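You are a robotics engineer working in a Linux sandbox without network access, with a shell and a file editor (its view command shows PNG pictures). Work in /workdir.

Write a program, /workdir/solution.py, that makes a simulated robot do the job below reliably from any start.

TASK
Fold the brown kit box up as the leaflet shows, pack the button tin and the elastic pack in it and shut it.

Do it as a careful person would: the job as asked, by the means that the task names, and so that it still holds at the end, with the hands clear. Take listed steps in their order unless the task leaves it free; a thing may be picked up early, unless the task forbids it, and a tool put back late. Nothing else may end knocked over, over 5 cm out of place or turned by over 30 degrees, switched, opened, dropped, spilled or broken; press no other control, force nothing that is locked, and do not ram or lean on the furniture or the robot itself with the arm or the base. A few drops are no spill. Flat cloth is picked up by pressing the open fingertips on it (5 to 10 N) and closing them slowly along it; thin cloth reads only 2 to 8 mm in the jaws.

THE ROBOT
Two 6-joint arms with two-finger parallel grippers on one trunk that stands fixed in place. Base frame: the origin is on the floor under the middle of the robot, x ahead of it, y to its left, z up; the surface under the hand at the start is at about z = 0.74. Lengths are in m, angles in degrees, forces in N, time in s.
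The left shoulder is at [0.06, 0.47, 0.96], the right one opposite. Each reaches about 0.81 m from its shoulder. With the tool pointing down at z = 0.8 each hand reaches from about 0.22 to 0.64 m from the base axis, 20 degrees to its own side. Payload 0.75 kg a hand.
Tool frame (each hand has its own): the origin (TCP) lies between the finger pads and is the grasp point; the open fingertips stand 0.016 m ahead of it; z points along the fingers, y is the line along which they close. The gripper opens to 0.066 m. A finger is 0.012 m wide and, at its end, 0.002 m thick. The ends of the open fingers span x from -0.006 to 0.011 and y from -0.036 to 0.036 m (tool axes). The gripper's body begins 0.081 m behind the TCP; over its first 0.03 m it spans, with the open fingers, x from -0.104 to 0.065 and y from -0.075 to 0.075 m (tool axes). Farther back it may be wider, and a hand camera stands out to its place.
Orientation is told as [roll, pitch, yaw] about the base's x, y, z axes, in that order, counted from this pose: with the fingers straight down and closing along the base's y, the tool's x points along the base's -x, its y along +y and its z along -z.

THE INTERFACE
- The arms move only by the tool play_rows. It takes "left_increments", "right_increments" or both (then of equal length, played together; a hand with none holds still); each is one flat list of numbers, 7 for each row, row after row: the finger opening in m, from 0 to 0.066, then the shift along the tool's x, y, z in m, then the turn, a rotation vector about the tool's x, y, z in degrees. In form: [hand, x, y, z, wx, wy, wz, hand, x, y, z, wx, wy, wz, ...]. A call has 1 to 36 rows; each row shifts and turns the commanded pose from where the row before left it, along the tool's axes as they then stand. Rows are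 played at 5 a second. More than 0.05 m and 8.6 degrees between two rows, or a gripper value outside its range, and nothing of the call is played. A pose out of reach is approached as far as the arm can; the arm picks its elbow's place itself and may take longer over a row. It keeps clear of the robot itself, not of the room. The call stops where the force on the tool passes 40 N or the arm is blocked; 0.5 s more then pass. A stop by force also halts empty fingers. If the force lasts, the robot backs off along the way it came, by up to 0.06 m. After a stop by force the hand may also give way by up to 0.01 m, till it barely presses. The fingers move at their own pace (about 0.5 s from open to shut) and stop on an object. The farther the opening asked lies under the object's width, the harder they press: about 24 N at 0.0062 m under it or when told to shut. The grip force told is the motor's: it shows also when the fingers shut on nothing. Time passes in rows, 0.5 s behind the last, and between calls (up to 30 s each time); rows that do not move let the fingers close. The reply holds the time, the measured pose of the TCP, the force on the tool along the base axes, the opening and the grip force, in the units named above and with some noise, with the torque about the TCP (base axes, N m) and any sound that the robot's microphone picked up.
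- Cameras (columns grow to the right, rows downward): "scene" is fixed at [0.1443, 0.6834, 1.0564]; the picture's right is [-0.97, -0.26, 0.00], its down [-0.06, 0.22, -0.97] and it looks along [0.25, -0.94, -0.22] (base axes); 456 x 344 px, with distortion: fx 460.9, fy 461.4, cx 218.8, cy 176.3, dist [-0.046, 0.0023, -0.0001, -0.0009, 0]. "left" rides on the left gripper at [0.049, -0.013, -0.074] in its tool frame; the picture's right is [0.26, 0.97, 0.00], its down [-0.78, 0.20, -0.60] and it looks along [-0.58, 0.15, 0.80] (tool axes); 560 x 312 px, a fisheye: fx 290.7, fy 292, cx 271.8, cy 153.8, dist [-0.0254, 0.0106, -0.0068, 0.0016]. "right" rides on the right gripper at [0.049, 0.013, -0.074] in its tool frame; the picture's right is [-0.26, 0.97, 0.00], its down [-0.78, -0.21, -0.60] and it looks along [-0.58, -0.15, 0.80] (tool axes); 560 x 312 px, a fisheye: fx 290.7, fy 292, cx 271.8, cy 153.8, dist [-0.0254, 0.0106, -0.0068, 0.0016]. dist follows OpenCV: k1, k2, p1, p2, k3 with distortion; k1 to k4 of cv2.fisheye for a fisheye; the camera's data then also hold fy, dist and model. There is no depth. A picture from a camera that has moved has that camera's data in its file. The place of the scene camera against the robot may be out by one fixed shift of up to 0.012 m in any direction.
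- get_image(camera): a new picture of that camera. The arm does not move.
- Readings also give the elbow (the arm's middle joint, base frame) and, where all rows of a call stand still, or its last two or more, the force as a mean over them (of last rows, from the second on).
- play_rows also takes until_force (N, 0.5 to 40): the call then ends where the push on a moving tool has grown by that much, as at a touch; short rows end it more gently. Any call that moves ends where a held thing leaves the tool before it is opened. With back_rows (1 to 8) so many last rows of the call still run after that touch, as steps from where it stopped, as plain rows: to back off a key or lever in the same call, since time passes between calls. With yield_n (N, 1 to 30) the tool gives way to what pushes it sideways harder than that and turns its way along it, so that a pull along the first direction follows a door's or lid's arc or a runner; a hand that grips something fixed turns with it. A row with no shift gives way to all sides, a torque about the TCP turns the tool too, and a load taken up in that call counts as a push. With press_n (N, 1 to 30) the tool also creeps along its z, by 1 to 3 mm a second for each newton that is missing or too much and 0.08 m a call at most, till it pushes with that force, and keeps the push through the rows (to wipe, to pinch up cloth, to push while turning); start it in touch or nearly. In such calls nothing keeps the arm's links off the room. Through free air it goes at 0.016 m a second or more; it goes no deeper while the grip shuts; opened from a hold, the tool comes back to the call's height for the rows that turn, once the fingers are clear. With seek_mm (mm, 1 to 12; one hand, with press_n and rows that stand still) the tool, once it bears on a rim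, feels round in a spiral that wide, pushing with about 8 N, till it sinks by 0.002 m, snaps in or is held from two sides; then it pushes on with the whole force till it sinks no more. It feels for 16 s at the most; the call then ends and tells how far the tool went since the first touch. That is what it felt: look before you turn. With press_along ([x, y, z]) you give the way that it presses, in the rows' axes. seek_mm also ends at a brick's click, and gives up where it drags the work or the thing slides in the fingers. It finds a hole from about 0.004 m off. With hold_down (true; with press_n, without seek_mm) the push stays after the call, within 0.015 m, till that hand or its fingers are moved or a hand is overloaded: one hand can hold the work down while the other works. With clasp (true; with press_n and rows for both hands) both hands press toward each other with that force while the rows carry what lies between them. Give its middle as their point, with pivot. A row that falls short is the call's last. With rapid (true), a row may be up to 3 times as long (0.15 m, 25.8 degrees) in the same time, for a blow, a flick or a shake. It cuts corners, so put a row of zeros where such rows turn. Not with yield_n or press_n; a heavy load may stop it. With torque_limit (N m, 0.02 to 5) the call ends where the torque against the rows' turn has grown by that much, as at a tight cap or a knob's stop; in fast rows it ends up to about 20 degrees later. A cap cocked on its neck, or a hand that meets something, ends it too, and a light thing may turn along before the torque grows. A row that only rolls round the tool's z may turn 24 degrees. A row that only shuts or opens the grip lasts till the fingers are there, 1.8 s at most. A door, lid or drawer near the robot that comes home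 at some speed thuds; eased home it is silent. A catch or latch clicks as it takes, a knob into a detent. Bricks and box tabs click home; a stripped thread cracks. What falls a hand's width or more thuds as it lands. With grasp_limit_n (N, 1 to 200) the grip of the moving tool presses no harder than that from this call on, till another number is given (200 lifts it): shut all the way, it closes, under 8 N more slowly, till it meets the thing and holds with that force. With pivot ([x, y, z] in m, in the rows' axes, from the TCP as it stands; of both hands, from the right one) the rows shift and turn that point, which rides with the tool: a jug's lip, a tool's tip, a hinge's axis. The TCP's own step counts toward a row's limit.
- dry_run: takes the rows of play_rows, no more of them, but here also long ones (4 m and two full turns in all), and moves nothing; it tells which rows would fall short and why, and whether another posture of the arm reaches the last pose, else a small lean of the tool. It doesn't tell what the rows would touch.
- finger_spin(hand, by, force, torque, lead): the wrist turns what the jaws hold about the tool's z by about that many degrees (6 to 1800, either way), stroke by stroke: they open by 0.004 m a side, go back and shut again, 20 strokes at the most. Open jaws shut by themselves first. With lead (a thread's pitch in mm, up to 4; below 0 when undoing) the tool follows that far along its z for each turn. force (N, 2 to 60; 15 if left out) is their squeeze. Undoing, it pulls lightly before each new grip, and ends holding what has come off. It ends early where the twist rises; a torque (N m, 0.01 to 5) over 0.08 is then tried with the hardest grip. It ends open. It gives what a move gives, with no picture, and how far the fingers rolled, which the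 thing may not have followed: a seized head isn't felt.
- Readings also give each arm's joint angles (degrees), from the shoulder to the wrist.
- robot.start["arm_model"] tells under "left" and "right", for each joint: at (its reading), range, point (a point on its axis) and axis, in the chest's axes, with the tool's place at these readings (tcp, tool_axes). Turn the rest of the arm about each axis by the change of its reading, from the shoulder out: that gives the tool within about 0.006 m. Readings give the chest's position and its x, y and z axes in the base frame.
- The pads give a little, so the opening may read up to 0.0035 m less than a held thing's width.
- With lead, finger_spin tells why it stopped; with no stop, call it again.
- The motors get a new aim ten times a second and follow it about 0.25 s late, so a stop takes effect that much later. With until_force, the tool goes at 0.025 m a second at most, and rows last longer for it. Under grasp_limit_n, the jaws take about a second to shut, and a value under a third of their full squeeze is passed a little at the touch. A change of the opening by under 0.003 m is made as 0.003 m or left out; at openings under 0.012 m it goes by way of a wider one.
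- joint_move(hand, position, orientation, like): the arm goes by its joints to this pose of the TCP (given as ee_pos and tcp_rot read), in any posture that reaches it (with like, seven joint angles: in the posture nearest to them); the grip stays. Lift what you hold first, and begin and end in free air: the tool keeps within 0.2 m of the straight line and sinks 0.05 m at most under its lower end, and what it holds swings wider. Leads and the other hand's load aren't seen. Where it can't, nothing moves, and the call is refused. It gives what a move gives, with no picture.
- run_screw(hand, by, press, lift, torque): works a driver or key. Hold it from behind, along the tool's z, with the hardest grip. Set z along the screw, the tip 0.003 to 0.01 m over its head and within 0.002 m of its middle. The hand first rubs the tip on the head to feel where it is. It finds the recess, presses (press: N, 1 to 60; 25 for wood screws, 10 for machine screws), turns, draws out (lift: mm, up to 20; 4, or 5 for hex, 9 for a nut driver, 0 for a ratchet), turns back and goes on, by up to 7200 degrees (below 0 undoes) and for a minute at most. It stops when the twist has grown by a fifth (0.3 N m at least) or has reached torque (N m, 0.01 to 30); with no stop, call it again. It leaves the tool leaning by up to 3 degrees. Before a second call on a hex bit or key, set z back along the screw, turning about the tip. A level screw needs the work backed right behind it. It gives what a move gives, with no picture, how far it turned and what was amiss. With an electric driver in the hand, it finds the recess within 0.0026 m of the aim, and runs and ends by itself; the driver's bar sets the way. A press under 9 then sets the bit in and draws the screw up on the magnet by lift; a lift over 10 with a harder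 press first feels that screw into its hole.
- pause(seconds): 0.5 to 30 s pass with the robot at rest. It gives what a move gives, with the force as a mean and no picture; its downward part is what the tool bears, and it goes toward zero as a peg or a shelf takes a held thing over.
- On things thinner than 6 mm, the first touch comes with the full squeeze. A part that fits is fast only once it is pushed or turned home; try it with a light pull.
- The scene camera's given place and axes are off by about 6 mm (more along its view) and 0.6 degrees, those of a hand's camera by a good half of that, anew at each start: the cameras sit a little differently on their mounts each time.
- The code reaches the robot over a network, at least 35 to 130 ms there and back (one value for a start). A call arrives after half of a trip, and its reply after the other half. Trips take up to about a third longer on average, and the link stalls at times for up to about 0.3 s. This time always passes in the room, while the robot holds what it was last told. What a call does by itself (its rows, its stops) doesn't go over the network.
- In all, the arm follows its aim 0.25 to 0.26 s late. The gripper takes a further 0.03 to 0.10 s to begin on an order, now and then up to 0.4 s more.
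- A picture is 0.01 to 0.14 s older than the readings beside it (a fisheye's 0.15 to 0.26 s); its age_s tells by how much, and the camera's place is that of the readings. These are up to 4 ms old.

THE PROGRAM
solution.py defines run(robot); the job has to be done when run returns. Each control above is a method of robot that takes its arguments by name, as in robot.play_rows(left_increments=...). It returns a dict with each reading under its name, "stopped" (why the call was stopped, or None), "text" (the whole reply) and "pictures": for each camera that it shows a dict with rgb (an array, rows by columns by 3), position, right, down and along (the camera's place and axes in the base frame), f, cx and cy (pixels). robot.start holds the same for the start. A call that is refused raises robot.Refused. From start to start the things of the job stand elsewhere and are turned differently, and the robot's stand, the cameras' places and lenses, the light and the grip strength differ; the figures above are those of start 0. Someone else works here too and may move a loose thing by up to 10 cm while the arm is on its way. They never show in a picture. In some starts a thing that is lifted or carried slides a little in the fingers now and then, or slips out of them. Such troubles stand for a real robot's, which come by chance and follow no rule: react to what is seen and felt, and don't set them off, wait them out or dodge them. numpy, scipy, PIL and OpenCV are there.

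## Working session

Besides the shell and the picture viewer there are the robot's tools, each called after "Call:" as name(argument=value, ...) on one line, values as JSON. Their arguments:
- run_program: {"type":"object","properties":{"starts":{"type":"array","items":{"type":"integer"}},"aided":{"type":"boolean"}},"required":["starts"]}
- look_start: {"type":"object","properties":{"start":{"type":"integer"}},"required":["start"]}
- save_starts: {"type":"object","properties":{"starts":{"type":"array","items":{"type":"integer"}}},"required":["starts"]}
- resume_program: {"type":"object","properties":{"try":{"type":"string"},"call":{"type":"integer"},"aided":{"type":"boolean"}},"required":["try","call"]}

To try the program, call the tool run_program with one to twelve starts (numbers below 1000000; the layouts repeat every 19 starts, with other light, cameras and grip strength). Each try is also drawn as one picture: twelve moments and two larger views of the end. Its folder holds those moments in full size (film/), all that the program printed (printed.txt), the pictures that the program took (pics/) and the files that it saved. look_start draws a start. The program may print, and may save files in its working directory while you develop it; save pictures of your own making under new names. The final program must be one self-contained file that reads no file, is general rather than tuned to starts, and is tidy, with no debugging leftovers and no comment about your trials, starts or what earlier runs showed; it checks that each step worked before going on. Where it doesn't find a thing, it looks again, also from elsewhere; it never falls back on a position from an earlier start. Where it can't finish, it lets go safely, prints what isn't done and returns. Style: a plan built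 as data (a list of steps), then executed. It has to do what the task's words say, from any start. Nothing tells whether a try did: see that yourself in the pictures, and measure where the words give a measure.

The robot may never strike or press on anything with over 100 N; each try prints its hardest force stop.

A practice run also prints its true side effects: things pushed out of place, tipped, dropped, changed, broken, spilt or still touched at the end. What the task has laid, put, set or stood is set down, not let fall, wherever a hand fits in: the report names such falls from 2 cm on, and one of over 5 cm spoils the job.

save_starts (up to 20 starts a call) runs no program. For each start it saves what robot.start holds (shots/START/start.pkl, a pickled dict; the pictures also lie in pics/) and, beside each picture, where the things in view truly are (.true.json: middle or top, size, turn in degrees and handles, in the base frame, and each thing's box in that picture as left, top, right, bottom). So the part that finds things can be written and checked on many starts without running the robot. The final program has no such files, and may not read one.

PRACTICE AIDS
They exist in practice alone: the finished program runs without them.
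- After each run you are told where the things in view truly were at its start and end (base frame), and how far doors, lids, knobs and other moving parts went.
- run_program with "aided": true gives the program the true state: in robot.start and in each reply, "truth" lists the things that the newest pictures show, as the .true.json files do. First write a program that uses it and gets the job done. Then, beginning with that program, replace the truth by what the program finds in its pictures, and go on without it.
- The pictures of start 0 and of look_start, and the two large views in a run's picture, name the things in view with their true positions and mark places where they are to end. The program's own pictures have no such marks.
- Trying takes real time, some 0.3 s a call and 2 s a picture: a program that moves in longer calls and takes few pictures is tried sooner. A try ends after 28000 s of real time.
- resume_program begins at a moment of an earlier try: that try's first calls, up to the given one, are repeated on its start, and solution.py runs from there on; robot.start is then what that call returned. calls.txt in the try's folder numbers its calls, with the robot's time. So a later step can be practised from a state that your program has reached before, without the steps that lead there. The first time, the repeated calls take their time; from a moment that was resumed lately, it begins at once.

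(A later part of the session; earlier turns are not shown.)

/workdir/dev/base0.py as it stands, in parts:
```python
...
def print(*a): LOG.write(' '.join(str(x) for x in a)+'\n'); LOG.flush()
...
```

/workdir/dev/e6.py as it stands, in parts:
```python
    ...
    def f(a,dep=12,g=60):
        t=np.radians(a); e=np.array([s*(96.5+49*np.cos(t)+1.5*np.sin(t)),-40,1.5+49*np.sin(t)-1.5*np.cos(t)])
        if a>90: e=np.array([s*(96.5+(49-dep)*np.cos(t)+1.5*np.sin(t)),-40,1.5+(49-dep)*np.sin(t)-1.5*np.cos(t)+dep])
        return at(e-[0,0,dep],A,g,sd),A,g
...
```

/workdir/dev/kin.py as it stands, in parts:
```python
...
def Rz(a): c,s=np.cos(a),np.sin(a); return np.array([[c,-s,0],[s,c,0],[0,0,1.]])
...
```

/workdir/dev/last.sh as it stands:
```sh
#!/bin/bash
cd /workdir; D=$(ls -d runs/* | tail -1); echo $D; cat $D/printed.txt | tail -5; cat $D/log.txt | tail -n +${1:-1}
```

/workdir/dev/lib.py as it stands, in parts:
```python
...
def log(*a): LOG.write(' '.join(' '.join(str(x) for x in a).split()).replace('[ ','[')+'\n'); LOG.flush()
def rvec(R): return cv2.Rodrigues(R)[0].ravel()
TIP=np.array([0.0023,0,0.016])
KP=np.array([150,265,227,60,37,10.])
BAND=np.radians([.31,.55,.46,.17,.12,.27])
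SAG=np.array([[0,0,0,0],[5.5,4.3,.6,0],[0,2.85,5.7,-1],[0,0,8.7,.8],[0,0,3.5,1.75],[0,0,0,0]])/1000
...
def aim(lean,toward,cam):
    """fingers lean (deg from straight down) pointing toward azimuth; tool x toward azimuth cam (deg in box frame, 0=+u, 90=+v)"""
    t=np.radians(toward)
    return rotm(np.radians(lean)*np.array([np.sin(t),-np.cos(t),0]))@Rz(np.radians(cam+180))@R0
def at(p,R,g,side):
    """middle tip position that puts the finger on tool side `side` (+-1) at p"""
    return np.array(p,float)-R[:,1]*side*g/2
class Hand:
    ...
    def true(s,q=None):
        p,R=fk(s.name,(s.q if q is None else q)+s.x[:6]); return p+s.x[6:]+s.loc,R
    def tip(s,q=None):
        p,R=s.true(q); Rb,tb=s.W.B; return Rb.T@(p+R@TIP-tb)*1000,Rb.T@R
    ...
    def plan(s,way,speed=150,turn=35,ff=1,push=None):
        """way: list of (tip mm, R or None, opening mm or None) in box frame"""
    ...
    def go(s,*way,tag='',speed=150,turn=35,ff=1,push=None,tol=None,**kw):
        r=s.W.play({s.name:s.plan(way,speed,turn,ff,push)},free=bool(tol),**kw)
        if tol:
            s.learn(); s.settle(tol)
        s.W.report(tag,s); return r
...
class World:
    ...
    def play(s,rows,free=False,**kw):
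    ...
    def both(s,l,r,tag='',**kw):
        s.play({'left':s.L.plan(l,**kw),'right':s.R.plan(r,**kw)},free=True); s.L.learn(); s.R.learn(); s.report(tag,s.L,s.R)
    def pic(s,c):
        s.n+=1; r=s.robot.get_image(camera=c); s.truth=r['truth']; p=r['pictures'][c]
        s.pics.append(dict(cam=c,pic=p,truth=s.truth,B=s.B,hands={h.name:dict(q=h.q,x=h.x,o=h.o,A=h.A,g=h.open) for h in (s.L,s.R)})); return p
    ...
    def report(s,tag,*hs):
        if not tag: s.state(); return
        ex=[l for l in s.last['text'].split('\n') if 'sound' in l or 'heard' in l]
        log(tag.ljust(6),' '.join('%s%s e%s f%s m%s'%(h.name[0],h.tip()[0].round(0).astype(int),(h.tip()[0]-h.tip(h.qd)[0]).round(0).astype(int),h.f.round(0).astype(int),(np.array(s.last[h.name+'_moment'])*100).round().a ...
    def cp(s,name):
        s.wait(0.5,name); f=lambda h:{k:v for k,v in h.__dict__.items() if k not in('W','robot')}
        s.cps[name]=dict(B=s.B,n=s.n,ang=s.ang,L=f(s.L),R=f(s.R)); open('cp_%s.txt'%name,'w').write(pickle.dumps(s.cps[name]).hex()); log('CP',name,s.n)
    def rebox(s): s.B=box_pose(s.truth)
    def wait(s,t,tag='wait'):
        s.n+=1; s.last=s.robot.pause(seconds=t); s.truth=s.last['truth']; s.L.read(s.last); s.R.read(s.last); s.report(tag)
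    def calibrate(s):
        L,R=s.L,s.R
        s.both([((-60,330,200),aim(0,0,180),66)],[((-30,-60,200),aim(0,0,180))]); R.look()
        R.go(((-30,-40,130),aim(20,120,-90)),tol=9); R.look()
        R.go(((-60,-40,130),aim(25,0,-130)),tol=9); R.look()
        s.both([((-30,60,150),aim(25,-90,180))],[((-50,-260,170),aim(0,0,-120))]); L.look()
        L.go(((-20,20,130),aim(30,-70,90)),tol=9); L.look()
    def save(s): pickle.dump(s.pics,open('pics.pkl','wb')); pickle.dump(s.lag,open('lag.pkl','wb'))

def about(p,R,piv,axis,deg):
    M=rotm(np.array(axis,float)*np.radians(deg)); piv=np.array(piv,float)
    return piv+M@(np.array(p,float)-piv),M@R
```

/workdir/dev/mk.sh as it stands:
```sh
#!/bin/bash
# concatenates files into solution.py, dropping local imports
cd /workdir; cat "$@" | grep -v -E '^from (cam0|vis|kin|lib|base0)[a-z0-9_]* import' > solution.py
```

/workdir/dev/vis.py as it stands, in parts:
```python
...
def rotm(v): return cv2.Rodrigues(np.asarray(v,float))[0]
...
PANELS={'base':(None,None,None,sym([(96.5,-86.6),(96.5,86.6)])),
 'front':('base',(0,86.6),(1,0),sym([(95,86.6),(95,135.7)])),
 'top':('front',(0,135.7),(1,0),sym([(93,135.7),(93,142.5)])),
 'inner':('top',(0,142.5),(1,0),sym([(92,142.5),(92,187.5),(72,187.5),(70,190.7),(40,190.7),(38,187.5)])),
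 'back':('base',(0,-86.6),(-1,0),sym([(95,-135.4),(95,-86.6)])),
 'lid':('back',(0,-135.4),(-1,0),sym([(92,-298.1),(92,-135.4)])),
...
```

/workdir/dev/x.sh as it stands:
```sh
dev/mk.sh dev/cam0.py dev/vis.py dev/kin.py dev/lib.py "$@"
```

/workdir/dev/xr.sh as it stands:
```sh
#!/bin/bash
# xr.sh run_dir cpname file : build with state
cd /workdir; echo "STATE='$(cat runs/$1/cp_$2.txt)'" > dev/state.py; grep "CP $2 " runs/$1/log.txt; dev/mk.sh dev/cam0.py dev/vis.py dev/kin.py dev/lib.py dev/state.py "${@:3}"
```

```bash
cd /workdir
cat > dev/e7.py <<'E'
def run(robot):
    W=World(robot); L,R=W.L,W.R
    R.go(((0,-300,110),aim(0,0,180),66))
    for lean,fz,mode in [(55,10,'s'),(55,3,'s'),(40,10,'s'),(55,3,'f'),(25,3,'f')]:
        log('--',lean,fz,mode); W.rebox()
        A=aim(lean,90,180); sd=-np.sign(A[2,1]); f=lambda v,z:at((0,v,z),A,66,sd)
        R.go((f(-355,40),A),(f(-350,5),),speed=100)
        R.go((f(-348,-1),),speed=20,push=(0,0,-fz),tag='down')
        if mode=='s':
            for v in (-334,-327,-320): R.go((f(v,-1),),speed=25,tag=str(v))
            R.go((f(-320,-1),),push=(0,0,0))
            R.go((f(-320,15),),speed=25,tag='up')
        else:
            R.go((f(-332,-1),),speed=25,tag='in',push=(0,0,0))
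            for z in (6,12,20): R.go((f(-331,z),),speed=25,tag='z%d'%z)
            R.go((f(-320,20),),speed=25,tag='fwd')
        R.go((f(-360,20),),speed=60,tag='back')
E
dev/xr.sh 019_start3 held dev/e7.py
```

```text
CP held 20
```

Call:
resume_program(try="019_start3", call=20, aided=true)

```text
start 3: the program ran to its end; ended at 101 s after 41 calls; force stops 0; side effects: kit box is still touched; picture: runs/023_start3/film.png
truly, at the start (base frame, m): brown kit box middle [0.449, -0.103, 0.741], turned -180.0 degrees; button tin middle [0.456, 0.234, 0.755], turned 40.0 degrees; brown kit box inside top [0.449, -0.104, 0.743], turned -180.0 degrees; elastic pack middle [0.407, 0.302, 0.755], turned 31.0 degrees; brown kit box right side middle [0.328, -0.103, 0.741], turned to 0.0 degrees (shut 90.0, open 0.0); brown kit box right front ear middle [0.328, 0.01, 0.741], turned to -0.0 degrees (shut 90.0, open 0.0); notions tray middle [0.432, 0.268, 0.746], turned 36.0 degrees; brown kit box inner wall middle [0.449, 0.064, 0.741], turned to -0.0 degrees (shut 90.0, open 0.0); brown kit box wall top middle [0.449, 0.036, 0.741], turned to -0.0 degrees (shut 90.0, open 0.0); brown kit box right back ear middle [0.328, -0.214, 0.741], turned to 0.0 degrees (shut 90.0, open 0.0); brown kit box front wall middle [0.449, 0.009, 0.741], turned to -0.0 degrees (shut 90.0, open 0.0); brown kit box back wall middle [0.449, -0.214, 0.741], turned to -0.0 degrees (shut 90.0, open 0.0); brown kit box right lid wing middle [0.338, -0.323, 0.741], turned to 0.0 degrees (shut 90.0, open 0.0); brown kit box left front ear middle [0.57, 0.01, 0.741], turned to -0.0 degrees (shut 90.0, open 0.0); brown kit box left side middle [0.57, -0.103, 0.741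], turned to 0.0 degrees (shut 90.0, open 0.0)
truly, at the end (base frame, m): brown kit box middle [0.41, -0.118, 0.741], turned -179.0 degrees; button tin middle [0.456, 0.234, 0.755], turned 40.0 degrees; brown kit box inside top [0.41, -0.12, 0.743], turned -179.0 degrees; elastic pack middle [0.407, 0.302, 0.755], turned 31.0 degrees; brown kit box lid flap middle [0.413, -0.437, 0.742], turned to 1.2 degrees (shut 90.0, open 0.0); brown kit box front wall middle [0.409, -0.007, 0.742], turned to 0.0 degrees (shut 90.0, open 0.0); brown kit box wall top middle [0.408, 0.021, 0.742], turned to 0.0 degrees (shut 90.0, open 0.0); brown kit box inner wall middle [0.408, 0.049, 0.742], turned to 0.0 degrees (shut 90.0, open 0.0); brown kit box lid middle [0.412, -0.335, 0.742], turned to -0.0 degrees (shut 90.0, open 0.0); brown kit box left front ear middle [0.53, -0.004, 0.742], turned to 0.1 degrees (shut 90.0, open 0.0); brown kit box right front ear middle [0.288, -0.007, 0.742], turned to 0.1 degrees (shut 90.0, open 0.0); brown kit box left side middle [0.531, -0.117, 0.742], turned to 0.1 degrees (shut 90.0, open 0.0); brown kit box right side middle [0.289, -0.119, 0.742], turned to 0.1 degrees (shut 90.0, open 0.0); brown kit box left lid wing middle [0.523, -0.337, 0.742], turned to 0.1 degrees (shut 90.0, open 0.0); brown kit box right lid wing middle [0.301, -0.34, 0.742], turned to 0.1 degrees (shut 90.0, open 0.0); brown kit box back wall middle [0.411, -0.229, 0.741], turned to 0.0 degrees (shut 90.0, open 0.0)
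truly, parts that move: brown kit box right side turns from 90 (shut) to 0 (open) degrees: 0 at the start, 0 to 0.1 on the way, 0.1 at the end; brown kit box right front ear turns from 90 (shut) to 0 (open) degrees: -0 at the start, -0 to 0.1 on the way, 0.1 at the end; brown kit box inner wall turns from 90 (shut) to 0 (open) degrees: -0 at the start, -0 to -0 on the way, 0 at the end; brown kit box wall top turns from 90 (shut) to 0 (open) degrees: -0 at the start, -0 to -0 on the way, 0 at the end; brown kit box right back ear turns from 90 (shut) to 0 (open) degrees: 0 at the start, 0 to 0.2 on the way, 0.2 at the end; brown kit box front wall turns from 90 (shut) to 0 (open) degrees: -0 at the start, -0 to -0 on the way, 0 at the end; brown kit box back wall turns from 90 (shut) to 0 (open) degrees: -0 at the start, -0 to 1.5 on the way, 0 at the end; brown kit box right lid wing turns from 90 (shut) to 0 (open) degrees: 0 at the start, 0 to 0.1 on the way, 0.1 at the end
```

```bash
cd /workdir; dev/last.sh | head -70
```

```text
runs/023_start3
-- 55 10 s
down r[3 -330 27] e[3 0 1] f[-10 -2 25] m[18 29 1] box 0 0 z0 y0 t0
-334 r[4 -328 28] e[4 -13 2] f[-2 -11 19] m[-29 55 12] box 0 0 z0 y0 t0
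-327 r[4 -328 28] e[4 -20 2] f[-3 -14 21] m[-42 59 8] box 0 0 z0 y0 t0
-320 r[6 -326 28] e[6 -25 2] f[-4 -15 19] m[-50 52 16] box 0 0 z0 y0 t0
up r[6 -323 39] e[6 -22 -3] f[5 -14 -6] m[-65 -14 -13] box 0 0 z0 y0 t0 Fl=2 Lid=2
back r[2 -339 45] e[2 2 -2] f[-7 4 4] m[-13 -14 -9] box 0 0 z0 y0 t0 Fl=1
-- 55 3 s
down r[2 -328 29] e[2 1 2] f[-11 0 18] m[-38 19 -14] box 0 0 z0 y0 t0 Fl=1
-334 r[4 -327 28] e[4 -12 2] f[0 -12 13] m[-42 40 19] box 0 0 z0 y0 t0 Fl=1
-327 r[9 -324 29] e[9 -16 3] f[2 -12 6] m[-29 12 13] box 0 0 z0 y0 t0 Fl=1
-320 r[10 -324 29] e[10 -23 3] f[4 -16 6] m[-41 19 22] box 0 0 z0 y0 t0 Fl=1
up r[0 -296 39] e[0 5 -3] f[7 -2 -7] m[-18 -10 12] box 0 1 z0 y0 t0 Fl=1
back r[1 -339 46] e[1 3 -1] f[-5 4 4] m[-8 -13 -7] box 0 1 z0 y0 t0 Fl=1
-- 40 10 s
down r[0 -323 22] e[0 0 2] f[-8 -4 24] m[-18 47 -20] box 0 0 z0 y0 t0 Fl=1
-334 r[1 -322 22] e[1 -13 1] f[-4 -11 20] m[-48 42 13] box 0 0 z0 y0 t0 Fl=1
-327 r[1 -322 22] e[1 -20 1] f[-6 -14 21] m[-67 45 9] box 0 0 z0 y0 t0 Fl=1
-320 r[5 -318 22] e[5 -23 1] f[-5 -16 21] m[-77 60 5] box 0 0 z0 y0 t0 Fl=1
up r[5 -317 32] e[5 -22 -4] f[4 -14 -6] m[-60 -19 -10] box 0 0 z0 y0 t0 Fl=1 Lid=2
back r[2 -333 40] e[2 2 -1] f[-7 3 2] m[-5 -7 -13] box 0 0 z0 y0 t0 Fl=1
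-- 55 3 f
down r[3 -329 28] e[3 1 2] f[-6 -3 15] m[-1 39 -13] box 0 0 z0 y0 t0 Fl=1
in r[6 -325 29] e[6 -12 3] f[0 -7 1] m[-42 -5 -10] box 0 0 z0 y0 t0 Fl=1
z6 r[4 -325 30] e[4 -13 -3] f[5 -11 -7] m[-40 -18 -12] box 0 0 z0 y0 t0 Fl=1
z12 r[4 -324 37] e[4 -12 -2] f[6 -10 -6] m[-41 -19 -14] box 0 0 z0 y0 t0 Fl=1 Lid=1
z20 r[4 -324 45] e[4 -12 -2] f[6 -10 -6] m[-38 -16 -7] box 0 0 z0 y0 t0 B=1 Fl=1 Lid=3
fwd r[4 -324 44] e[4 -23 -3] f[6 -16 -4] m[-39 17 23] box 0 0 z0 y0 t0 B=1 Fl=2 Lid=3
back r[1 -339 45] e[1 2 -2] f[-6 3 4] m[-2 -13 -8] box 0 0 z0 y0 t0 Fl=1
-- 25 3 f
down r[1 -318 15] e[1 0 2] f[-1 -3 15] m[-44 34 -9] box 0 0 z0 y0 t0 Fl=1
in r[3 -313 15] e[3 -11 2] f[-1 -9 5] m[-29 6 16] box 0 0 z0 y0 t0 Fl=1
z6 r[2 -313 17] e[2 -12 -3] f[2 -8 -6] m[-22 -30 -1] box 0 0 z0 y0 t0 Fl=1
z12 r[2 -313 23] e[2 -12 -3] f[3 -8 -6] m[-24 -29 -5] box 0 0 z0 y0 t0 B=1 Fl=1 Lid=1
z20 r[2 -313 31] e[2 -11 -3] f[5 -9 -7] m[-23 -15 -11] box 0 0 z0 y0 t0 B=2 Fl=1 Lid=2
fwd r[4 -312 31] e[4 -22 -3] f[5 -14 -5] m[-36 -8 9] box 0 0 z0 y0 t0 B=2 Fl=1 Lid=3
back r[2 -328 33] e[2 2 -1] f[-7 3 3] m[1 -6 -19] box 0 0 z0 y0 t0 Fl=1
```

```bash
cd /workdir
cat dev/t_lay.py; cd dev; python3 t_lay.py 2>&1 | head -40
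```

```text
import sys,pickle,json,glob,numpy as np,cv2
sys.path.insert(0,'dev')
from vis import *
ims=[]
for i in range(19):
    s=pickle.load(open(f'shots/{i}/start.pkl','rb')); T={}
    for f in glob.glob(f'shots/{i}/pics/*.true.json'):
        d=json.load(open(f))
        for t in (d if isinstance(d,list) else d['things']): T[t['name']]=t
    c=s['pictures']['scene']; res=0.003
    xs=np.arange(0.80,0.05,-res); ys=np.arange(0.55,-0.65,-res); Y,X=np.meshgrid(ys,xs); P=np.stack([X,Y,np.full_like(X,.742)],-1)
    uv=proj(c,P).astype(np.float32); im=cv2.remap(c['rgb'],uv[...,0],uv[...,1],cv2.INTER_LINEAR)[...,::-1].copy()
    px=lambda p:np.int32(np.c_[(0.55-p[:,1])/res,(0.8-p[:,0])/res])
    b=T['brown kit box']; Rb,tb=box_pose([b]); cv2.polylines(im,[px((np.array(OUT)/1000)@Rb[:2,:2].T+tb[:2])],1,(0,255,0),1)
    t=T.get('notions tray'); 
    if t:
        a=np.radians(t['yaw']); M=np.array([[np.cos(a),-np.sin(a)],[np.sin(a),np.cos(a)]]); q=np.array([[1,1],[1,-1],[-1,-1],[-1,1]])*[.065,.1]@M.T+t['centre'][:2]; cv2.polylines(im,[px(q)],1,(0,255,255),1)
    for x in (.17,.54): cv2.line(im,(0,int((.8-x)/res)),(400,int((.8-x)/res)),(0,0,255),1)
    cv2.putText(im,str(i),(5,20),0,.7,(255,255,255),2); ims.append(im)
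    print(i,b['centre'][:2],(b['yaw']+360)%360-180,t and (t['centre'][:2],t['yaw'],round(q[:,1].min(),3)),[k for k in T if 'brown' not in k and k not in('button tin','elastic pack','notions tray')])
ims.append(ims[0]*0)
cv2.imwrite('v/a.png',np.vstack([np.hstack(ims[i:i+4]) for i in range(0,20,4)]))
Traceback (most recent call last):
  File "/workdir/dev/t_lay.py", line 6, in <module>
    s=pickle.load(open(f'shots/{i}/start.pkl','rb')); T={}
                  ~~~~^^^^^^^^^^^^^^^^^^^^^^^^^^^^^
FileNotFoundError: [Errno 2] No such file or directory: 'shots/0/start.pkl'
```

```bash
cd /workdir; python3 dev/t_lay.py 2>&1 | head -40
```

```text
0 [0.327, -0.231] -2.0 ([0.349, 0.115], -102.0, np.float64(0.031)) []
1 [0.375, -0.101] -6.0 ([0.344, 0.276], -26.0, np.float64(0.158)) []
2 [0.324, -0.17] -28.0 ([0.354, 0.159], 96.0, np.float64(0.084)) []
3 [0.449, -0.103] 0.0 ([0.432, 0.268], 36.0, np.float64(0.149)) []
4 [0.335, -0.146] -28.0 ([0.437, 0.186], -168.0, np.float64(0.075)) []
5 [0.326, -0.056] -8.0 ([0.44, 0.263], 7.0, np.float64(0.156)) []
6 [0.377, -0.12] -19.0 ([0.411, 0.256], 25.0, np.float64(0.138)) []
7 [0.387, -0.194] 26.0 ([0.421, 0.178], 169.0, np.float64(0.067)) []
8 [0.327, -0.126] 8.0 ([0.374, 0.22], 172.0, np.float64(0.112)) []
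9 [0.407, -0.173] -1.0 ([0.453, 0.206], 101.0, np.float64(0.123)) []
10 [0.407, -0.047] -27.0 ([0.377, 0.345], 67.0, np.float64(0.246)) []
11 [0.453, -0.21] 3.0 ([0.392, 0.129], -25.0, np.float64(0.011)) []
12 [0.412, -0.047] -16.0 ([0.398, 0.299], 92.0, np.float64(0.231)) []
13 [0.343, -0.135] -4.0 ([0.359, 0.267], 94.0, np.float64(0.195)) ['kit box leaflet']
14 [0.346, -0.139] 1.0 ([0.346, 0.217], 167.0, np.float64(0.105)) []
15 [0.329, -0.136] -21.0 None ['kit box leaflet']
16 [0.384, -0.229] 0.0 ([0.448, 0.132], 173.0, np.float64(0.025)) []
17 [0.358, -0.217] 9.0 ([0.39, 0.172], 44.0, np.float64(0.055)) []
18 [0.258, -0.14] 2.0 ([0.338, 0.244], 162.0, np.float64(0.129)) ['kit box leaflet', 'yellow t-shirt']
```

View /workdir/v/a.png

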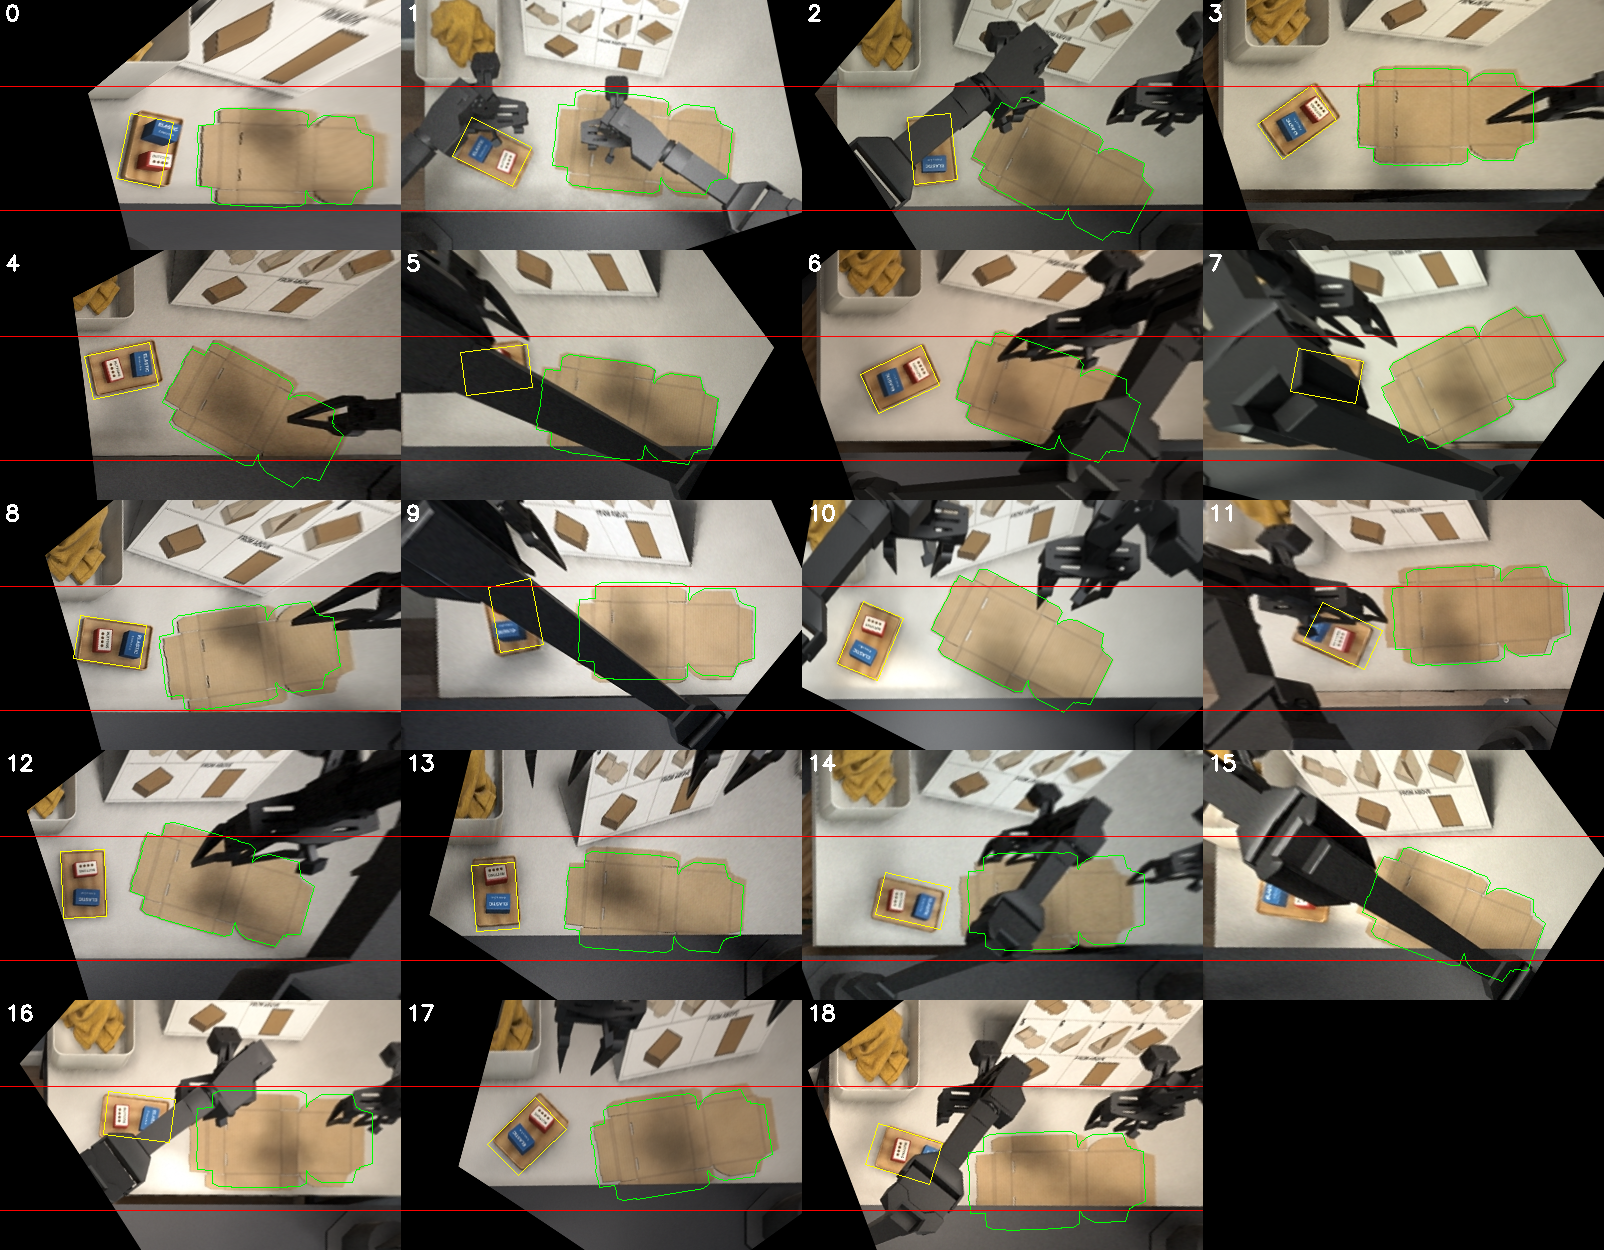

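```bash
cd /workdir; cat > dev/e8.py <<'E'
def probe(W,h,A,z,y):
    p=np.array([.30,y,.74+z/1000])-A@TIP; rows=[.06,*(h.R.T@(p-h.p)),*np.degrees(rvec(h.R.T@A))]
    for i in range(30): rows+=[.06,*(A.T@[-.004,0,0]),0,0,0]
    r=W.robot.dry_run(**{h.name+'_increments':[float(x) for x in rows]}); W.n+=1; log(z,r['text'][:230])
def drag(W,x,y,yaw=0,f=12):
    L,R=W.L,W.R; Rb,tb=W.B; pl,pr=np.array([0,110,2.]),np.array([0,-160,2.])
    up=np.array([0,0,15]); AL,AR=aim(40,-75,90),aim(0,0,180)
    W.both([(pl+up*4,AL,0),(pl+up,)],[(pr+up*4,AR,0),(pr+up,)])
    W.play({'left':L.plan([(pl,)],speed=30,push=(0,0,-f)),'right':R.plan([(pr,)],speed=30,push=(0,0,-f))}); W.report('press',L,R)
    a=(Rb.T@(np.array([x,y,.74])-tb)*1000); rv=rvec(Rb.T@Rz(np.radians(yaw)))
    n=int(max(np.linalg.norm(a+rotm(rv)@p-p) for p in (pl,pr))/10)+1
    way=lambda p:[(a*k/n+rotm(rv*k/n)@p,) for k in range(1,n+1)]
    W.play({'left':L.plan(way(pl),speed=60),'right':R.plan(way(pr),speed=60)}); W.report('drag',L,R); log('want',a,np.degrees(rv[2]))
    pl,pr=way(pl)[-1][0],way(pr)[-1][0]
    W.play({'left':L.plan([(pl,)],push=(0,0,0))+L.plan([(pl+up*3,)]),'right':R.plan([(pr,)],push=(0,0,0))+R.plan([(pr+up*3,)])}); W.report('up',L,R)
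    W.rebox(); log(W.B[1]*1000,np.degrees(rvec(W.B[0])[2]))
def run(robot):
    W=World(robot); L,R=W.L,W.R; W.calibrate()
    for z in (0,10,25,40): probe(W,R,aim(0,0,90),z,-.29)
    probe(W,R,aim(0,0,180),0,-.29); probe(W,R,aim(0,0,90),25,-.1)
    drag(W,.36,-.19); drag(W,.36,-.19); W.cp('sq')
E
dev/x.sh dev/e8.py
```

```text
(no output)
```

Call:
run_program(starts=[6], aided=true)

```text
start 6: the program ran to its end; ended at 36 s after 25 calls; force stops 0; side effects: none; picture: runs/024_start6/film.png
truly, at the start (base frame, m): brown kit box middle [0.377, -0.12, 0.741], turned 161.0 degrees; button tin middle [0.428, 0.218, 0.755], turned 29.0 degrees; brown kit box inside top [0.377, -0.122, 0.743], turned 161.0 degrees; elastic pack middle [0.393, 0.294, 0.755], turned 20.0 degrees; notions tray middle [0.411, 0.256, 0.746], turned 25.0 degrees; brown kit box right side middle [0.262, -0.082, 0.741], turned to 0.0 degrees (shut 90.0, open 0.0); brown kit box front wall middle [0.412, -0.015, 0.741], turned to -0.0 degrees (shut 90.0, open 0.0); brown kit box right front ear middle [0.298, 0.025, 0.741], turned to -0.0 degrees (shut 90.0, open 0.0); brown kit box wall top middle [0.421, 0.011, 0.741], turned to -0.0 degrees (shut 90.0, open 0.0); brown kit box back wall middle [0.342, -0.226, 0.741], turned to -0.0 degrees (shut 90.0, open 0.0); brown kit box inner wall middle [0.43, 0.037, 0.741], turned to -0.0 degrees (shut 90.0, open 0.0); brown kit box right back ear middle [0.227, -0.187, 0.741], turned to 0.0 degrees (shut 90.0, open 0.0); brown kit box left side middle [0.492, -0.159, 0.741], turned to 0.0 degrees (shut 90.0, open 0.0); brown kit box left front ear middle [0.528, -0.052, 0.741], turned to -0.0 degrees (shut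 90.0, open 0.0); brown kit box left back ear middle [0.457, -0.264, 0.741], turned to 0.0 degrees (shut 90.0, open 0.0); brown kit box lid middle [0.308, -0.326, 0.741], turned to -0.0 degrees (shut 90.0, open 0.0)
truly, at the end (base frame, m): brown kit box middle [0.369, -0.186, 0.742], turned 176.0 degrees; button tin middle [0.428, 0.218, 0.755], turned 29.0 degrees; brown kit box inside top [0.369, -0.188, 0.743], turned 176.0 degrees; elastic pack middle [0.393, 0.294, 0.755], turned 20.0 degrees; brown kit box front wall middle [0.376, -0.075, 0.742], turned to -0.0 degrees (shut 90.0, open 0.0); brown kit box wall top middle [0.378, -0.047, 0.742], turned to 1.0 degrees (shut 90.0, open 0.0); brown kit box inner wall middle [0.38, -0.02, 0.742], turned to 0.0 degrees (shut 90.0, open 0.0); brown kit box back wall middle [0.362, -0.297, 0.742], turned to -0.0 degrees (shut 90.0, open 0.0); brown kit box lid middle [0.355, -0.403, 0.741], turned to 0.0 degrees (shut 90.0, open 0.0); brown kit box right front ear middle [0.255, -0.066, 0.742], turned to 0.1 degrees (shut 90.0, open 0.0); brown kit box left lid wing middle [0.466, -0.413, 0.742], turned to 0.4 degrees (shut 90.0, open 0.0); brown kit box left back ear middle [0.483, -0.304, 0.742], turned to 0.0 degrees (shut 90.0, open 0.0); brown kit box right lid wing middle [0.244, -0.399, 0.742], turned to 0.2 degrees (shut 90.0, open 0.0); brown kit box left front ear middle [0.497, -0.081, 0.742], turned to 0.1 degrees (shut 90.0, open 0.0); brown kit box right back ear middle [0.241, -0.289, 0.742], turned to 0.0 degrees (shut 90.0, open 0.0); brown kit box right side middle [0.248, -0.178, 0.742], turned to 0.1 degrees (shut 90.0, open 0.0)
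truly, parts that move: brown kit box right side turns from 90 (shut) to 0 (open) degrees: 0 at the start, 0 to 0.1 on the way, 0.1 at the end; brown kit box front wall turns from 90 (shut) to 0 (open) degrees: -0 at the start, -0.1 to -0 on the way, -0 at the end; brown kit box right front ear turns from 90 (shut) to 0 (open) degrees: -0 at the start, -0 to 0.1 on the way, 0.1 at the end; brown kit box wall top turns from 90 (shut) to 0 (open) degrees: -0 at the start, -0 to 1 on the way, 1 at the end; brown kit box back wall turns from 90 (shut) to 0 (open) degrees: -0 at the start, -0.1 to -0 on the way, -0 at the end; brown kit box inner wall turns from 90 (shut) to 0 (open) degrees: -0 at the start, -0 to -0 on the way, 0 at the end; brown kit box right back ear turns from 90 (shut) to 0 (open) degrees: 0 at the start, 0 to 0 on the way, 0 at the end; brown kit box left side turns from 90 (shut) to 0 (open) degrees: 0 at the start, 0 to 0 on the way, 0 at the end
```

```bash
cd /workdir; dev/last.sh | head -70
```

```text
runs/024_start6
look right 110 0.11 innov [3.2 2.6 -1.4] [-2.2 -2.4 1.6] x [0.8 0.3 -0.1 -3.3 -0.1 0.2] [-1.1 4.8 -0. ]
look right 100 0.09 innov [-1.9 -4.6 0.5] [0.2 -0.4 0.3] x [0.7 0.2 0.1 -3.3 -0.4 -0.1] [-2.6 3.4 0.8]
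look right 132 0.17 innov [-1.6 2.8 -0.5] [-0.1 -0.6 -0.3] x [0.8 0.5 -0.4 -3.6 -0.2 0.1] [-4.7 2.9 0.3]
look left 122 0.11 innov [-3.9 -7.5 1.7] [-1.1 -2. 0.8] x [-0.7 -0.1 0. 0.9 -2.3 -0.8] [-4.6 0.3 -0.2]
look left 114 0.17 innov [2.5 2. 0.1] [-0.6 0.2 0.3] x [-0.6 -0.2 0.1 0.6 -2.5 -0.7] [-4.4 1.4 -0.4]
0 right hand would fall short: row 14, 15, 16, 17, 18, 19, 20, 21, 22, 23, 24, 25, 26, 27, 28, 29, 30, 31 (row 14: the arm would meet the robot's body; short by 0.003 m and 0.0 degrees; no clear posture reaches the last pose from he
10 right hand would fall short: row 15, 16, 17, 18, 19, 20, 21, 22, 23, 24, 25, 26, 27, 28, 29, 30, 31 (row 15: the arm would meet the robot's body; short by 0.006 m and 0.0 degrees; no clear posture reaches the last pose from here)
25 right hand would fall short: row 18, 19, 20, 21, 22, 23, 24, 25, 26, 27, 28, 29, 30, 31 (row 18: the arm would meet the robot's body; short by 0.004 m and 0.0 degrees; no clear posture reaches the last pose from here)
40 right hand would fall short: row 19, 20, 21, 22, 23, 24, 25, 26, 27, 28, 29, 30, 31 (row 19: the arm would meet the robot's body; short by 0.006 m and 0.0 degrees; no clear posture reaches the last pose from here)
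0 right hand would fall short: row 18, 19, 20, 21, 22, 23, 24, 25, 26, 27, 28, 29, 30, 31 (row 18: the arm would meet the robot's body; short by 0.005 m and 0.0 degrees; no clear posture reaches the last pose from here; it does with
25 right hand would fall short: row 1, 2, 3, 4, 18, 19, 20, 21, 22, 23, 24, 25, 26, 27, 28, 29, 30, 31 (row 1: the arm would meet the other arm; short by 0.011 m and 5.0 degrees; no clear posture reaches the last pose from here)
press l[5 111 7] e[5 1 5] f[-8 9 20] m[4 -17 18] r[0 -158 2] e[0 2 0] f[0 -2 20] m[3 9 11] box 0 -1 z0 y0 t0
drag l[4 65 7] e[33 33 5] f[1 13 19] m[5 -13 -5] r[52 -213 2] e[-7 10 0] f[-8 4 18] m[8 8 -4] box 18 -45 z0 y9 t0 T=1
want [6.7 -71.7 0. ] 18.99999999999998
up l[-32 31 41] e[-3 -1 -6] f[6 -8 -7] m[-7 -10 1] r[60 -222 46] e[2 1 -1] f[-2 -1 -6] m[5 -8 6] box 14 -54 z1 y11 t0 T=1
[373. -176. 740.] -8.000000000000073
press l[4 107 8] e[4 -3 6] f[-5 5 16] m[-5 -18 7] r[0 -158 2] e[0 2 0] f[0 0 21] m[-3 -1 -2] box 1 -1 z0 y0 t0 T=1
drag l[-3 106 8] e[23 13 6] f[11 -5 8] m[3 -16 -25] r[3 -160 2] e[-8 14 0] f[-12 6 19] m[19 -11 -1] box 0 -3 z0 y1 t0 T=1
want [-10.9 -15.7 0. ] 8.000000000000073
up l[-29 94 41] e[-3 0 -6] f[6 -8 -6] m[-8 -12 2] r[13 -174 45] e[2 0 -2] f[-1 0 -6] m[6 -5 7] box -3 -10 z1 y4 t0 T=1
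[369. -186. 740.] -4.000000000000042
sq box 0 0 z1 y0 t0 T=1
CP sq 25
```

```bash
cd /workdir
grep -ho "{[^{]*kit box leaflet[^}]*}" shots/{13,15,18}/pics/*.true.json | head -4; python3 - <<'E'
import json,glob
for i in (13,15,18):
  for f in glob.glob(f'/workdir/shots/{i}/pics/*.true.json'):
    d=json.load(open(f))
    for t in d['things']:
      if 'leaflet' in t['name'] or 'shirt' in t['name']: print(i,t)
E
cat > dev/box.py <<'E'
def frame(name,ang):
    """(R,t): flat coordinates of a panel -> box frame"""
    par,pt,ax,_=PANELS[name]
    if par is None: return np.eye(3),np.zeros(3)
    R,t=frame(par,ang); M=rotm(np.radians(ang.get(name,0))*np.array([*ax,0.])); p=np.array([*pt,HALF])
    return R@M,t+R@(p-M@p)
def spot(name,ang,u,v,w=0):
    R,t=frame(name,ang); return R@[u,v,w]+t,R
def finger(g,side,depth):
    return np.array([(x,side*(g/2+y),-d) for d in (0,depth) for x in (-4.9-.364*d,4.9+.23*d) for y in (.087*d,2+.364*d)])
def touch(p,n,R,g,side,depth,bite=0):
    """middle tip so that finger `side` lies against the plane (p, outward normal n), its tip beside p"""
    V=(finger(g,side,depth) if g>3 else np.r_[finger(g,1,depth),finger(g,-1,depth)])@R.T; m=p-R[:,1]*side*g/2
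    return m+n*(((p-m-V)@n).max()-bite)
LONG={'sL':'sideL','sR':'sideR','feL':'fearL','feR':'fearR','beL':'bearL','beR':'bearR','F':'front','T':'top','I':'inner','B':'back','Lid':'lid','wL':'wingL','wR':'wingR','Fl':'flap'}
def angles(W): return {LONG[k]:v for k,v in W.ang.items()}
def press(h,p,A,g,f,tag='press'):
    p=np.array(p,float); h.go((p+[0,0,12],A,g),speed=120); h.go((p,),speed=30,push=(0,0,-f))
    h.loc=h.loc+[0,0,(2-h.tip()[0][2])/1000]; h.go((p*[1,1,0]+[0,0,2],),tag=tag)
def unpress(h,up=60,back=(0,0)):
    t=h.tip(h.qd)[0]; h.W.play({h.name:h.plan([(t,)],push=(0,0,0))+h.plan([(t+[0,0,15],),(t+[*back,up],)])})
def carry(W,h,x,y,yaw=0,lift=4):
    Rb,tb=W.B; t,A=h.tip(); a=Rb.T@(np.array([x,y,.74])-tb)*1000; rv=rvec(Rb.T@Rz(np.radians(yaw))); up=np.array([0,0,lift])
    h.go((t+up,A),*[(a*k+rotm(rv*k)@t+up,rotm(rv*k)@A) for k in (.5,1)],(a+rotm(rv)@t,),speed=70,turn=20,tag='carry')
    W.rebox(); log('at',W.B[1]*1000,np.degrees(rvec(W.B[0])[2]),'open',h.open)
E
cat > dev/e9.py <<'E'
V=aim(0,0,-90); HOLD=aim(40,-75,180)
def hold(W,p=(0,55,3),A=HOLD):
    W.L.go((np.add(p,(0,10,70)),A,0)); press(W.L,p,A,0,16,'hold')
def pinch(W,s):
    R=W.R; u=121.7*s
    R.go(((u,-105,80),V,61)); R.go(((u,-105,10),),speed=80,tol=2)
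    press(R,(u,-105,2),V,61,15); p=(u,-105,2)
    R.go(*[(p,V,g) for g in (57.9,54.8,51.7,48.6,45.5,42.4,39.3,36.2) for k in range(2)],*[(p,V,0)]*2,tag='slit'); log('open',R.open)
    R.go(R.tip(),push=(0,0,0),tag='ease')
def tilt(W,s):
    R=W.R; p0,A=R.tip(); f=lambda a:about(p0,A,(p0[0]-25.2*s,0,p0[2]+2.5),(0,-s,0),a)
    R.go(*[f(a) for a in (10,20,30,40,50)],tag='a50',turn=30)
    p,Rr=f(50); R.go((p,Rr,54),(p,Rr,54),(p-Rr[:,2]*30,),tag='away')
def over(W,s):
    R=W.R; n='side'+'RL'[s>0]; sd=np.sign(V[0,1])*s
    def f(a,g=50):
        e,M=spot(n,{n:a},s*145.5,-60)
        if a<=90: return touch(e-[0,0,12],np.array([s,0,0.]),V,g,sd,12,2),V,g
        e,M=spot(n,{n:a},s*135,-60); return touch(e,-M[:,2],V,g,sd,0,3),V,g
    a0=f(20)[0]+[9*s,0,0]
    R.go((a0+[0,0,40],V,50),(a0,),tag='out')
    R.go(*[f(a) for a in (20,30,40,50,60,75,90,105,120,130,138)],speed=50,tag='138')
    W.wait(5)
    R.go(f(125),f(110),f(91),f(70),(f(70)[0]+[0,0,30],),speed=80,tag='back')
def shift(W,x,y):
    R=W.R; p,M=spot('sideL',angles(W),122,-50,1.5); A=aim(10,180,-90)
    R.go((p+[8,0,45],A,30),(p,),(p,A,0),(p,),(p,),tag='grip'); log('open',R.open)
    carry(W,R,x,y); t,A=R.tip(); R.go((t,A,30),(t,),(t,),(t+[8,0,50],),tag='off'); W.rebox()
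def ear(W,s,e,A=V):
    R=W.R; n=('fear' if e>0 else 'bear')+'RL'[s>0]; ang=angles(W); sd=-np.sign(A[0,1])*s
    def f(a,g,r=36,bite=0):
        p,M=spot(n,{**ang,n:a},s*128,e*(83.2+r)); return touch(p,-M[:,2],A,g,sd,16,bite),A,g
    a0=f(0,0,bite=-7)[0]
    R.go((a0+[0,0,45],A,0)); R.go((a0,),speed=80,tag='ear')
    R.go(*[f(a,0) for a in (0,20,40)],f(60,20),f(75,40),f(90,55),tag='90',speed=60)
    R.go(f(105,58),f(120,56),f(135,50),f(150,40),tag='150',speed=60)
    p=spot('side'+n[-1],ang,s*128,e*48,4)[0]
    R.go((p,A,20),(p,A,0),(p,),(p,),tag='pinch'); log('open',R.open)
    R.go((p,A,40),(p,),(p+[0,0,45],),tag='up')
def run(robot):
    W=World(robot); L,R=W.L,W.R; W.calibrate()
    hold(W); pinch(W,1); unpress(L); carry(W,R,.345,-.19); tilt(W,1); W.rebox()
    hold(W); over(W,1); unpress(L); shift(W,.39,-.19)
    hold(W); pinch(W,-1); tilt(W,-1); W.rebox(); over(W,-1); W.rebox(); W.cp('sides')
    ear(W,-1,-1); ear(W,1,-1); W.pic('scene'); W.cp('bears'); W.save()
E
dev/x.sh dev/box.py dev/e9.py
```

```text
{"name": "kit box leaflet", "centre": [0.644, -0.148, 0.873], "size": [0.42, 0.193, 0.265], "yaw": -74.0, "tilt": 0, "foot_top_z": [0.74, 1.005], "box": [4, 84, 182, 333]}
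{"name": "kit box leaflet", "centre": [0.644, -0.148, 0.873], "size": [0.42, 0.193, 0.265], "yaw": -74.0, "tilt": 0, "foot_top_z": [0.74, 1.005], "box": [166, 115, 476, 356]}
{"name": "kit box leaflet", "centre": [0.644, -0.148, 0.873], "size": [0.42, 0.193, 0.265], "yaw": -74.0, "tilt": 0, "foot_top_z": [0.74, 1.005], "box": [104, -2, 266, 178]}
{"name": "kit box leaflet", "centre": [0.647, -0.111, 0.873], "size": [0.42, 0.193, 0.265], "yaw": -86.0, "tilt": 0, "foot_top_z": [0.74, 1.005], "box": [52, 146, 230, 332]}
13 {'name': 'kit box leaflet', 'centre': [0.644, -0.148, 0.873], 'size': [0.42, 0.193, 0.265], 'yaw': -74.0, 'tilt': 0, 'foot_top_z': [0.74, 1.005], 'box': [104, -2, 266, 178]}
13 {'name': 'kit box leaflet', 'centre': [0.644, -0.148, 0.873], 'size': [0.42, 0.193, 0.265], 'yaw': -74.0, 'tilt': 0, 'foot_top_z': [0.74, 1.005], 'box': [166, 115, 476, 356]}
13 {'name': 'kit box leaflet', 'centre': [0.644, -0.148, 0.873], 'size': [0.42, 0.193, 0.265], 'yaw': -74.0, 'tilt': 0, 'foot_top_z': [0.74, 1.005], 'box': [4, 84, 182, 333]}
15 {'name': 'kit box leaflet', 'centre': [0.647, -0.111, 0.873], 'size': [0.42, 0.193, 0.265], 'yaw': -86.0, 'tilt': 0, 'foot_top_z': [0.74, 1.005], 'box': [260, 10, 443, 200]}
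15 {'name': 'kit box leaflet', 'centre': [0.647, -0.111, 0.873], 'size': [0.42, 0.193, 0.265], 'yaw': -86.0, 'tilt': 0, 'foot_top_z': [0.74, 1.005], 'box': [175, 144, 499, 380]}
15 {'name': 'kit box leaflet', 'centre': [0.647, -0.111, 0.873], 'size': [0.42, 0.193, 0.265], 'yaw': -86.0, 'tilt': 0, 'foot_top_z': [0.74, 1.005], 'box': [52, 146, 230, 332]}
18 {'name': 'kit box leaflet', 'centre': [0.639, -0.174, 0.873], 'size': [0.42, 0.193, 0.265], 'yaw': -92.0, 'tilt': 0, 'foot_top_z': [0.74, 1.005], 'box': [50, 15, 181, 169]}
18 {'name': 'yellow t-shirt', 'centre': [0.659, 0.365, 0.776], 'corners': [[0.542, 0.318, 0.752], [0.624, 0.265, 0.746], [0.759, 0.436, 0.748], [0.71, 0.466, 0.748]], 'top_z': 0.855, 'own_corners': [[0.655, 0.444, 0.745], [0.663, 0.372, 0.745], [0.561, 0.316, 0.745], [0.736, 0.42, 0.745]], 'lies_open': 0.21, 'neck': [0.636, 0.281, 0.749], 'box': [-23, 227, 71, 300]}
18 {'name': 'kit box leaflet', 'centre': [0.639, -0.174, 0.873], 'size': [0.42, 0.193, 0.265], 'yaw': -92.0, 'tilt': 0, 'foot_top_z': [0.74, 1.005], 'box': [138, 145, 493, 379]}
18 {'name': 'yellow t-shirt', 'centre': [0.659, 0.365, 0.776], 'corners': [[0.542, 0.318, 0.752], [0.624, 0.265, 0.746], [0.759, 0.436, 0.748], [0.71, 0.466, 0.748]], 'top_z': 0.855, 'own_corners': [[0.655, 0.444, 0.745], [0.663, 0.372, 0.745], [0.561, 0.316, 0.745], [0.736, 0.42, 0.745]], 'lies_open': 0.21, 'neck': [0.636, 0.281, 0.749], 'box': [540, 185, 550, 199]}
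18 {'name': 'kit box leaflet', 'centre': [0.639, -0.174, 0.873], 'size': [0.42, 0.193, 0.265], 'yaw': -92.0, 'tilt': 0, 'foot_top_z': [0.74, 1.005], 'box': [-48, 86, 76, 260]}
18 {'name': 'yellow t-shirt', 'centre': [0.659, 0.365, 0.776], 'corners': [[0.542, 0.318, 0.752], [0.624, 0.265, 0.746], [0.759, 0.436, 0.748], [0.71, 0.466, 0.748]], 'top_z': 0.855, 'own_corners': [[0.655, 0.444, 0.745], [0.663, 0.372, 0.745], [0.561, 0.316, 0.745], [0.736, 0.42, 0.745]], 'lies_open': 0.21, 'neck': [0.636, 0.281, 0.749], 'box': [238, 186, 350, 298]}
```

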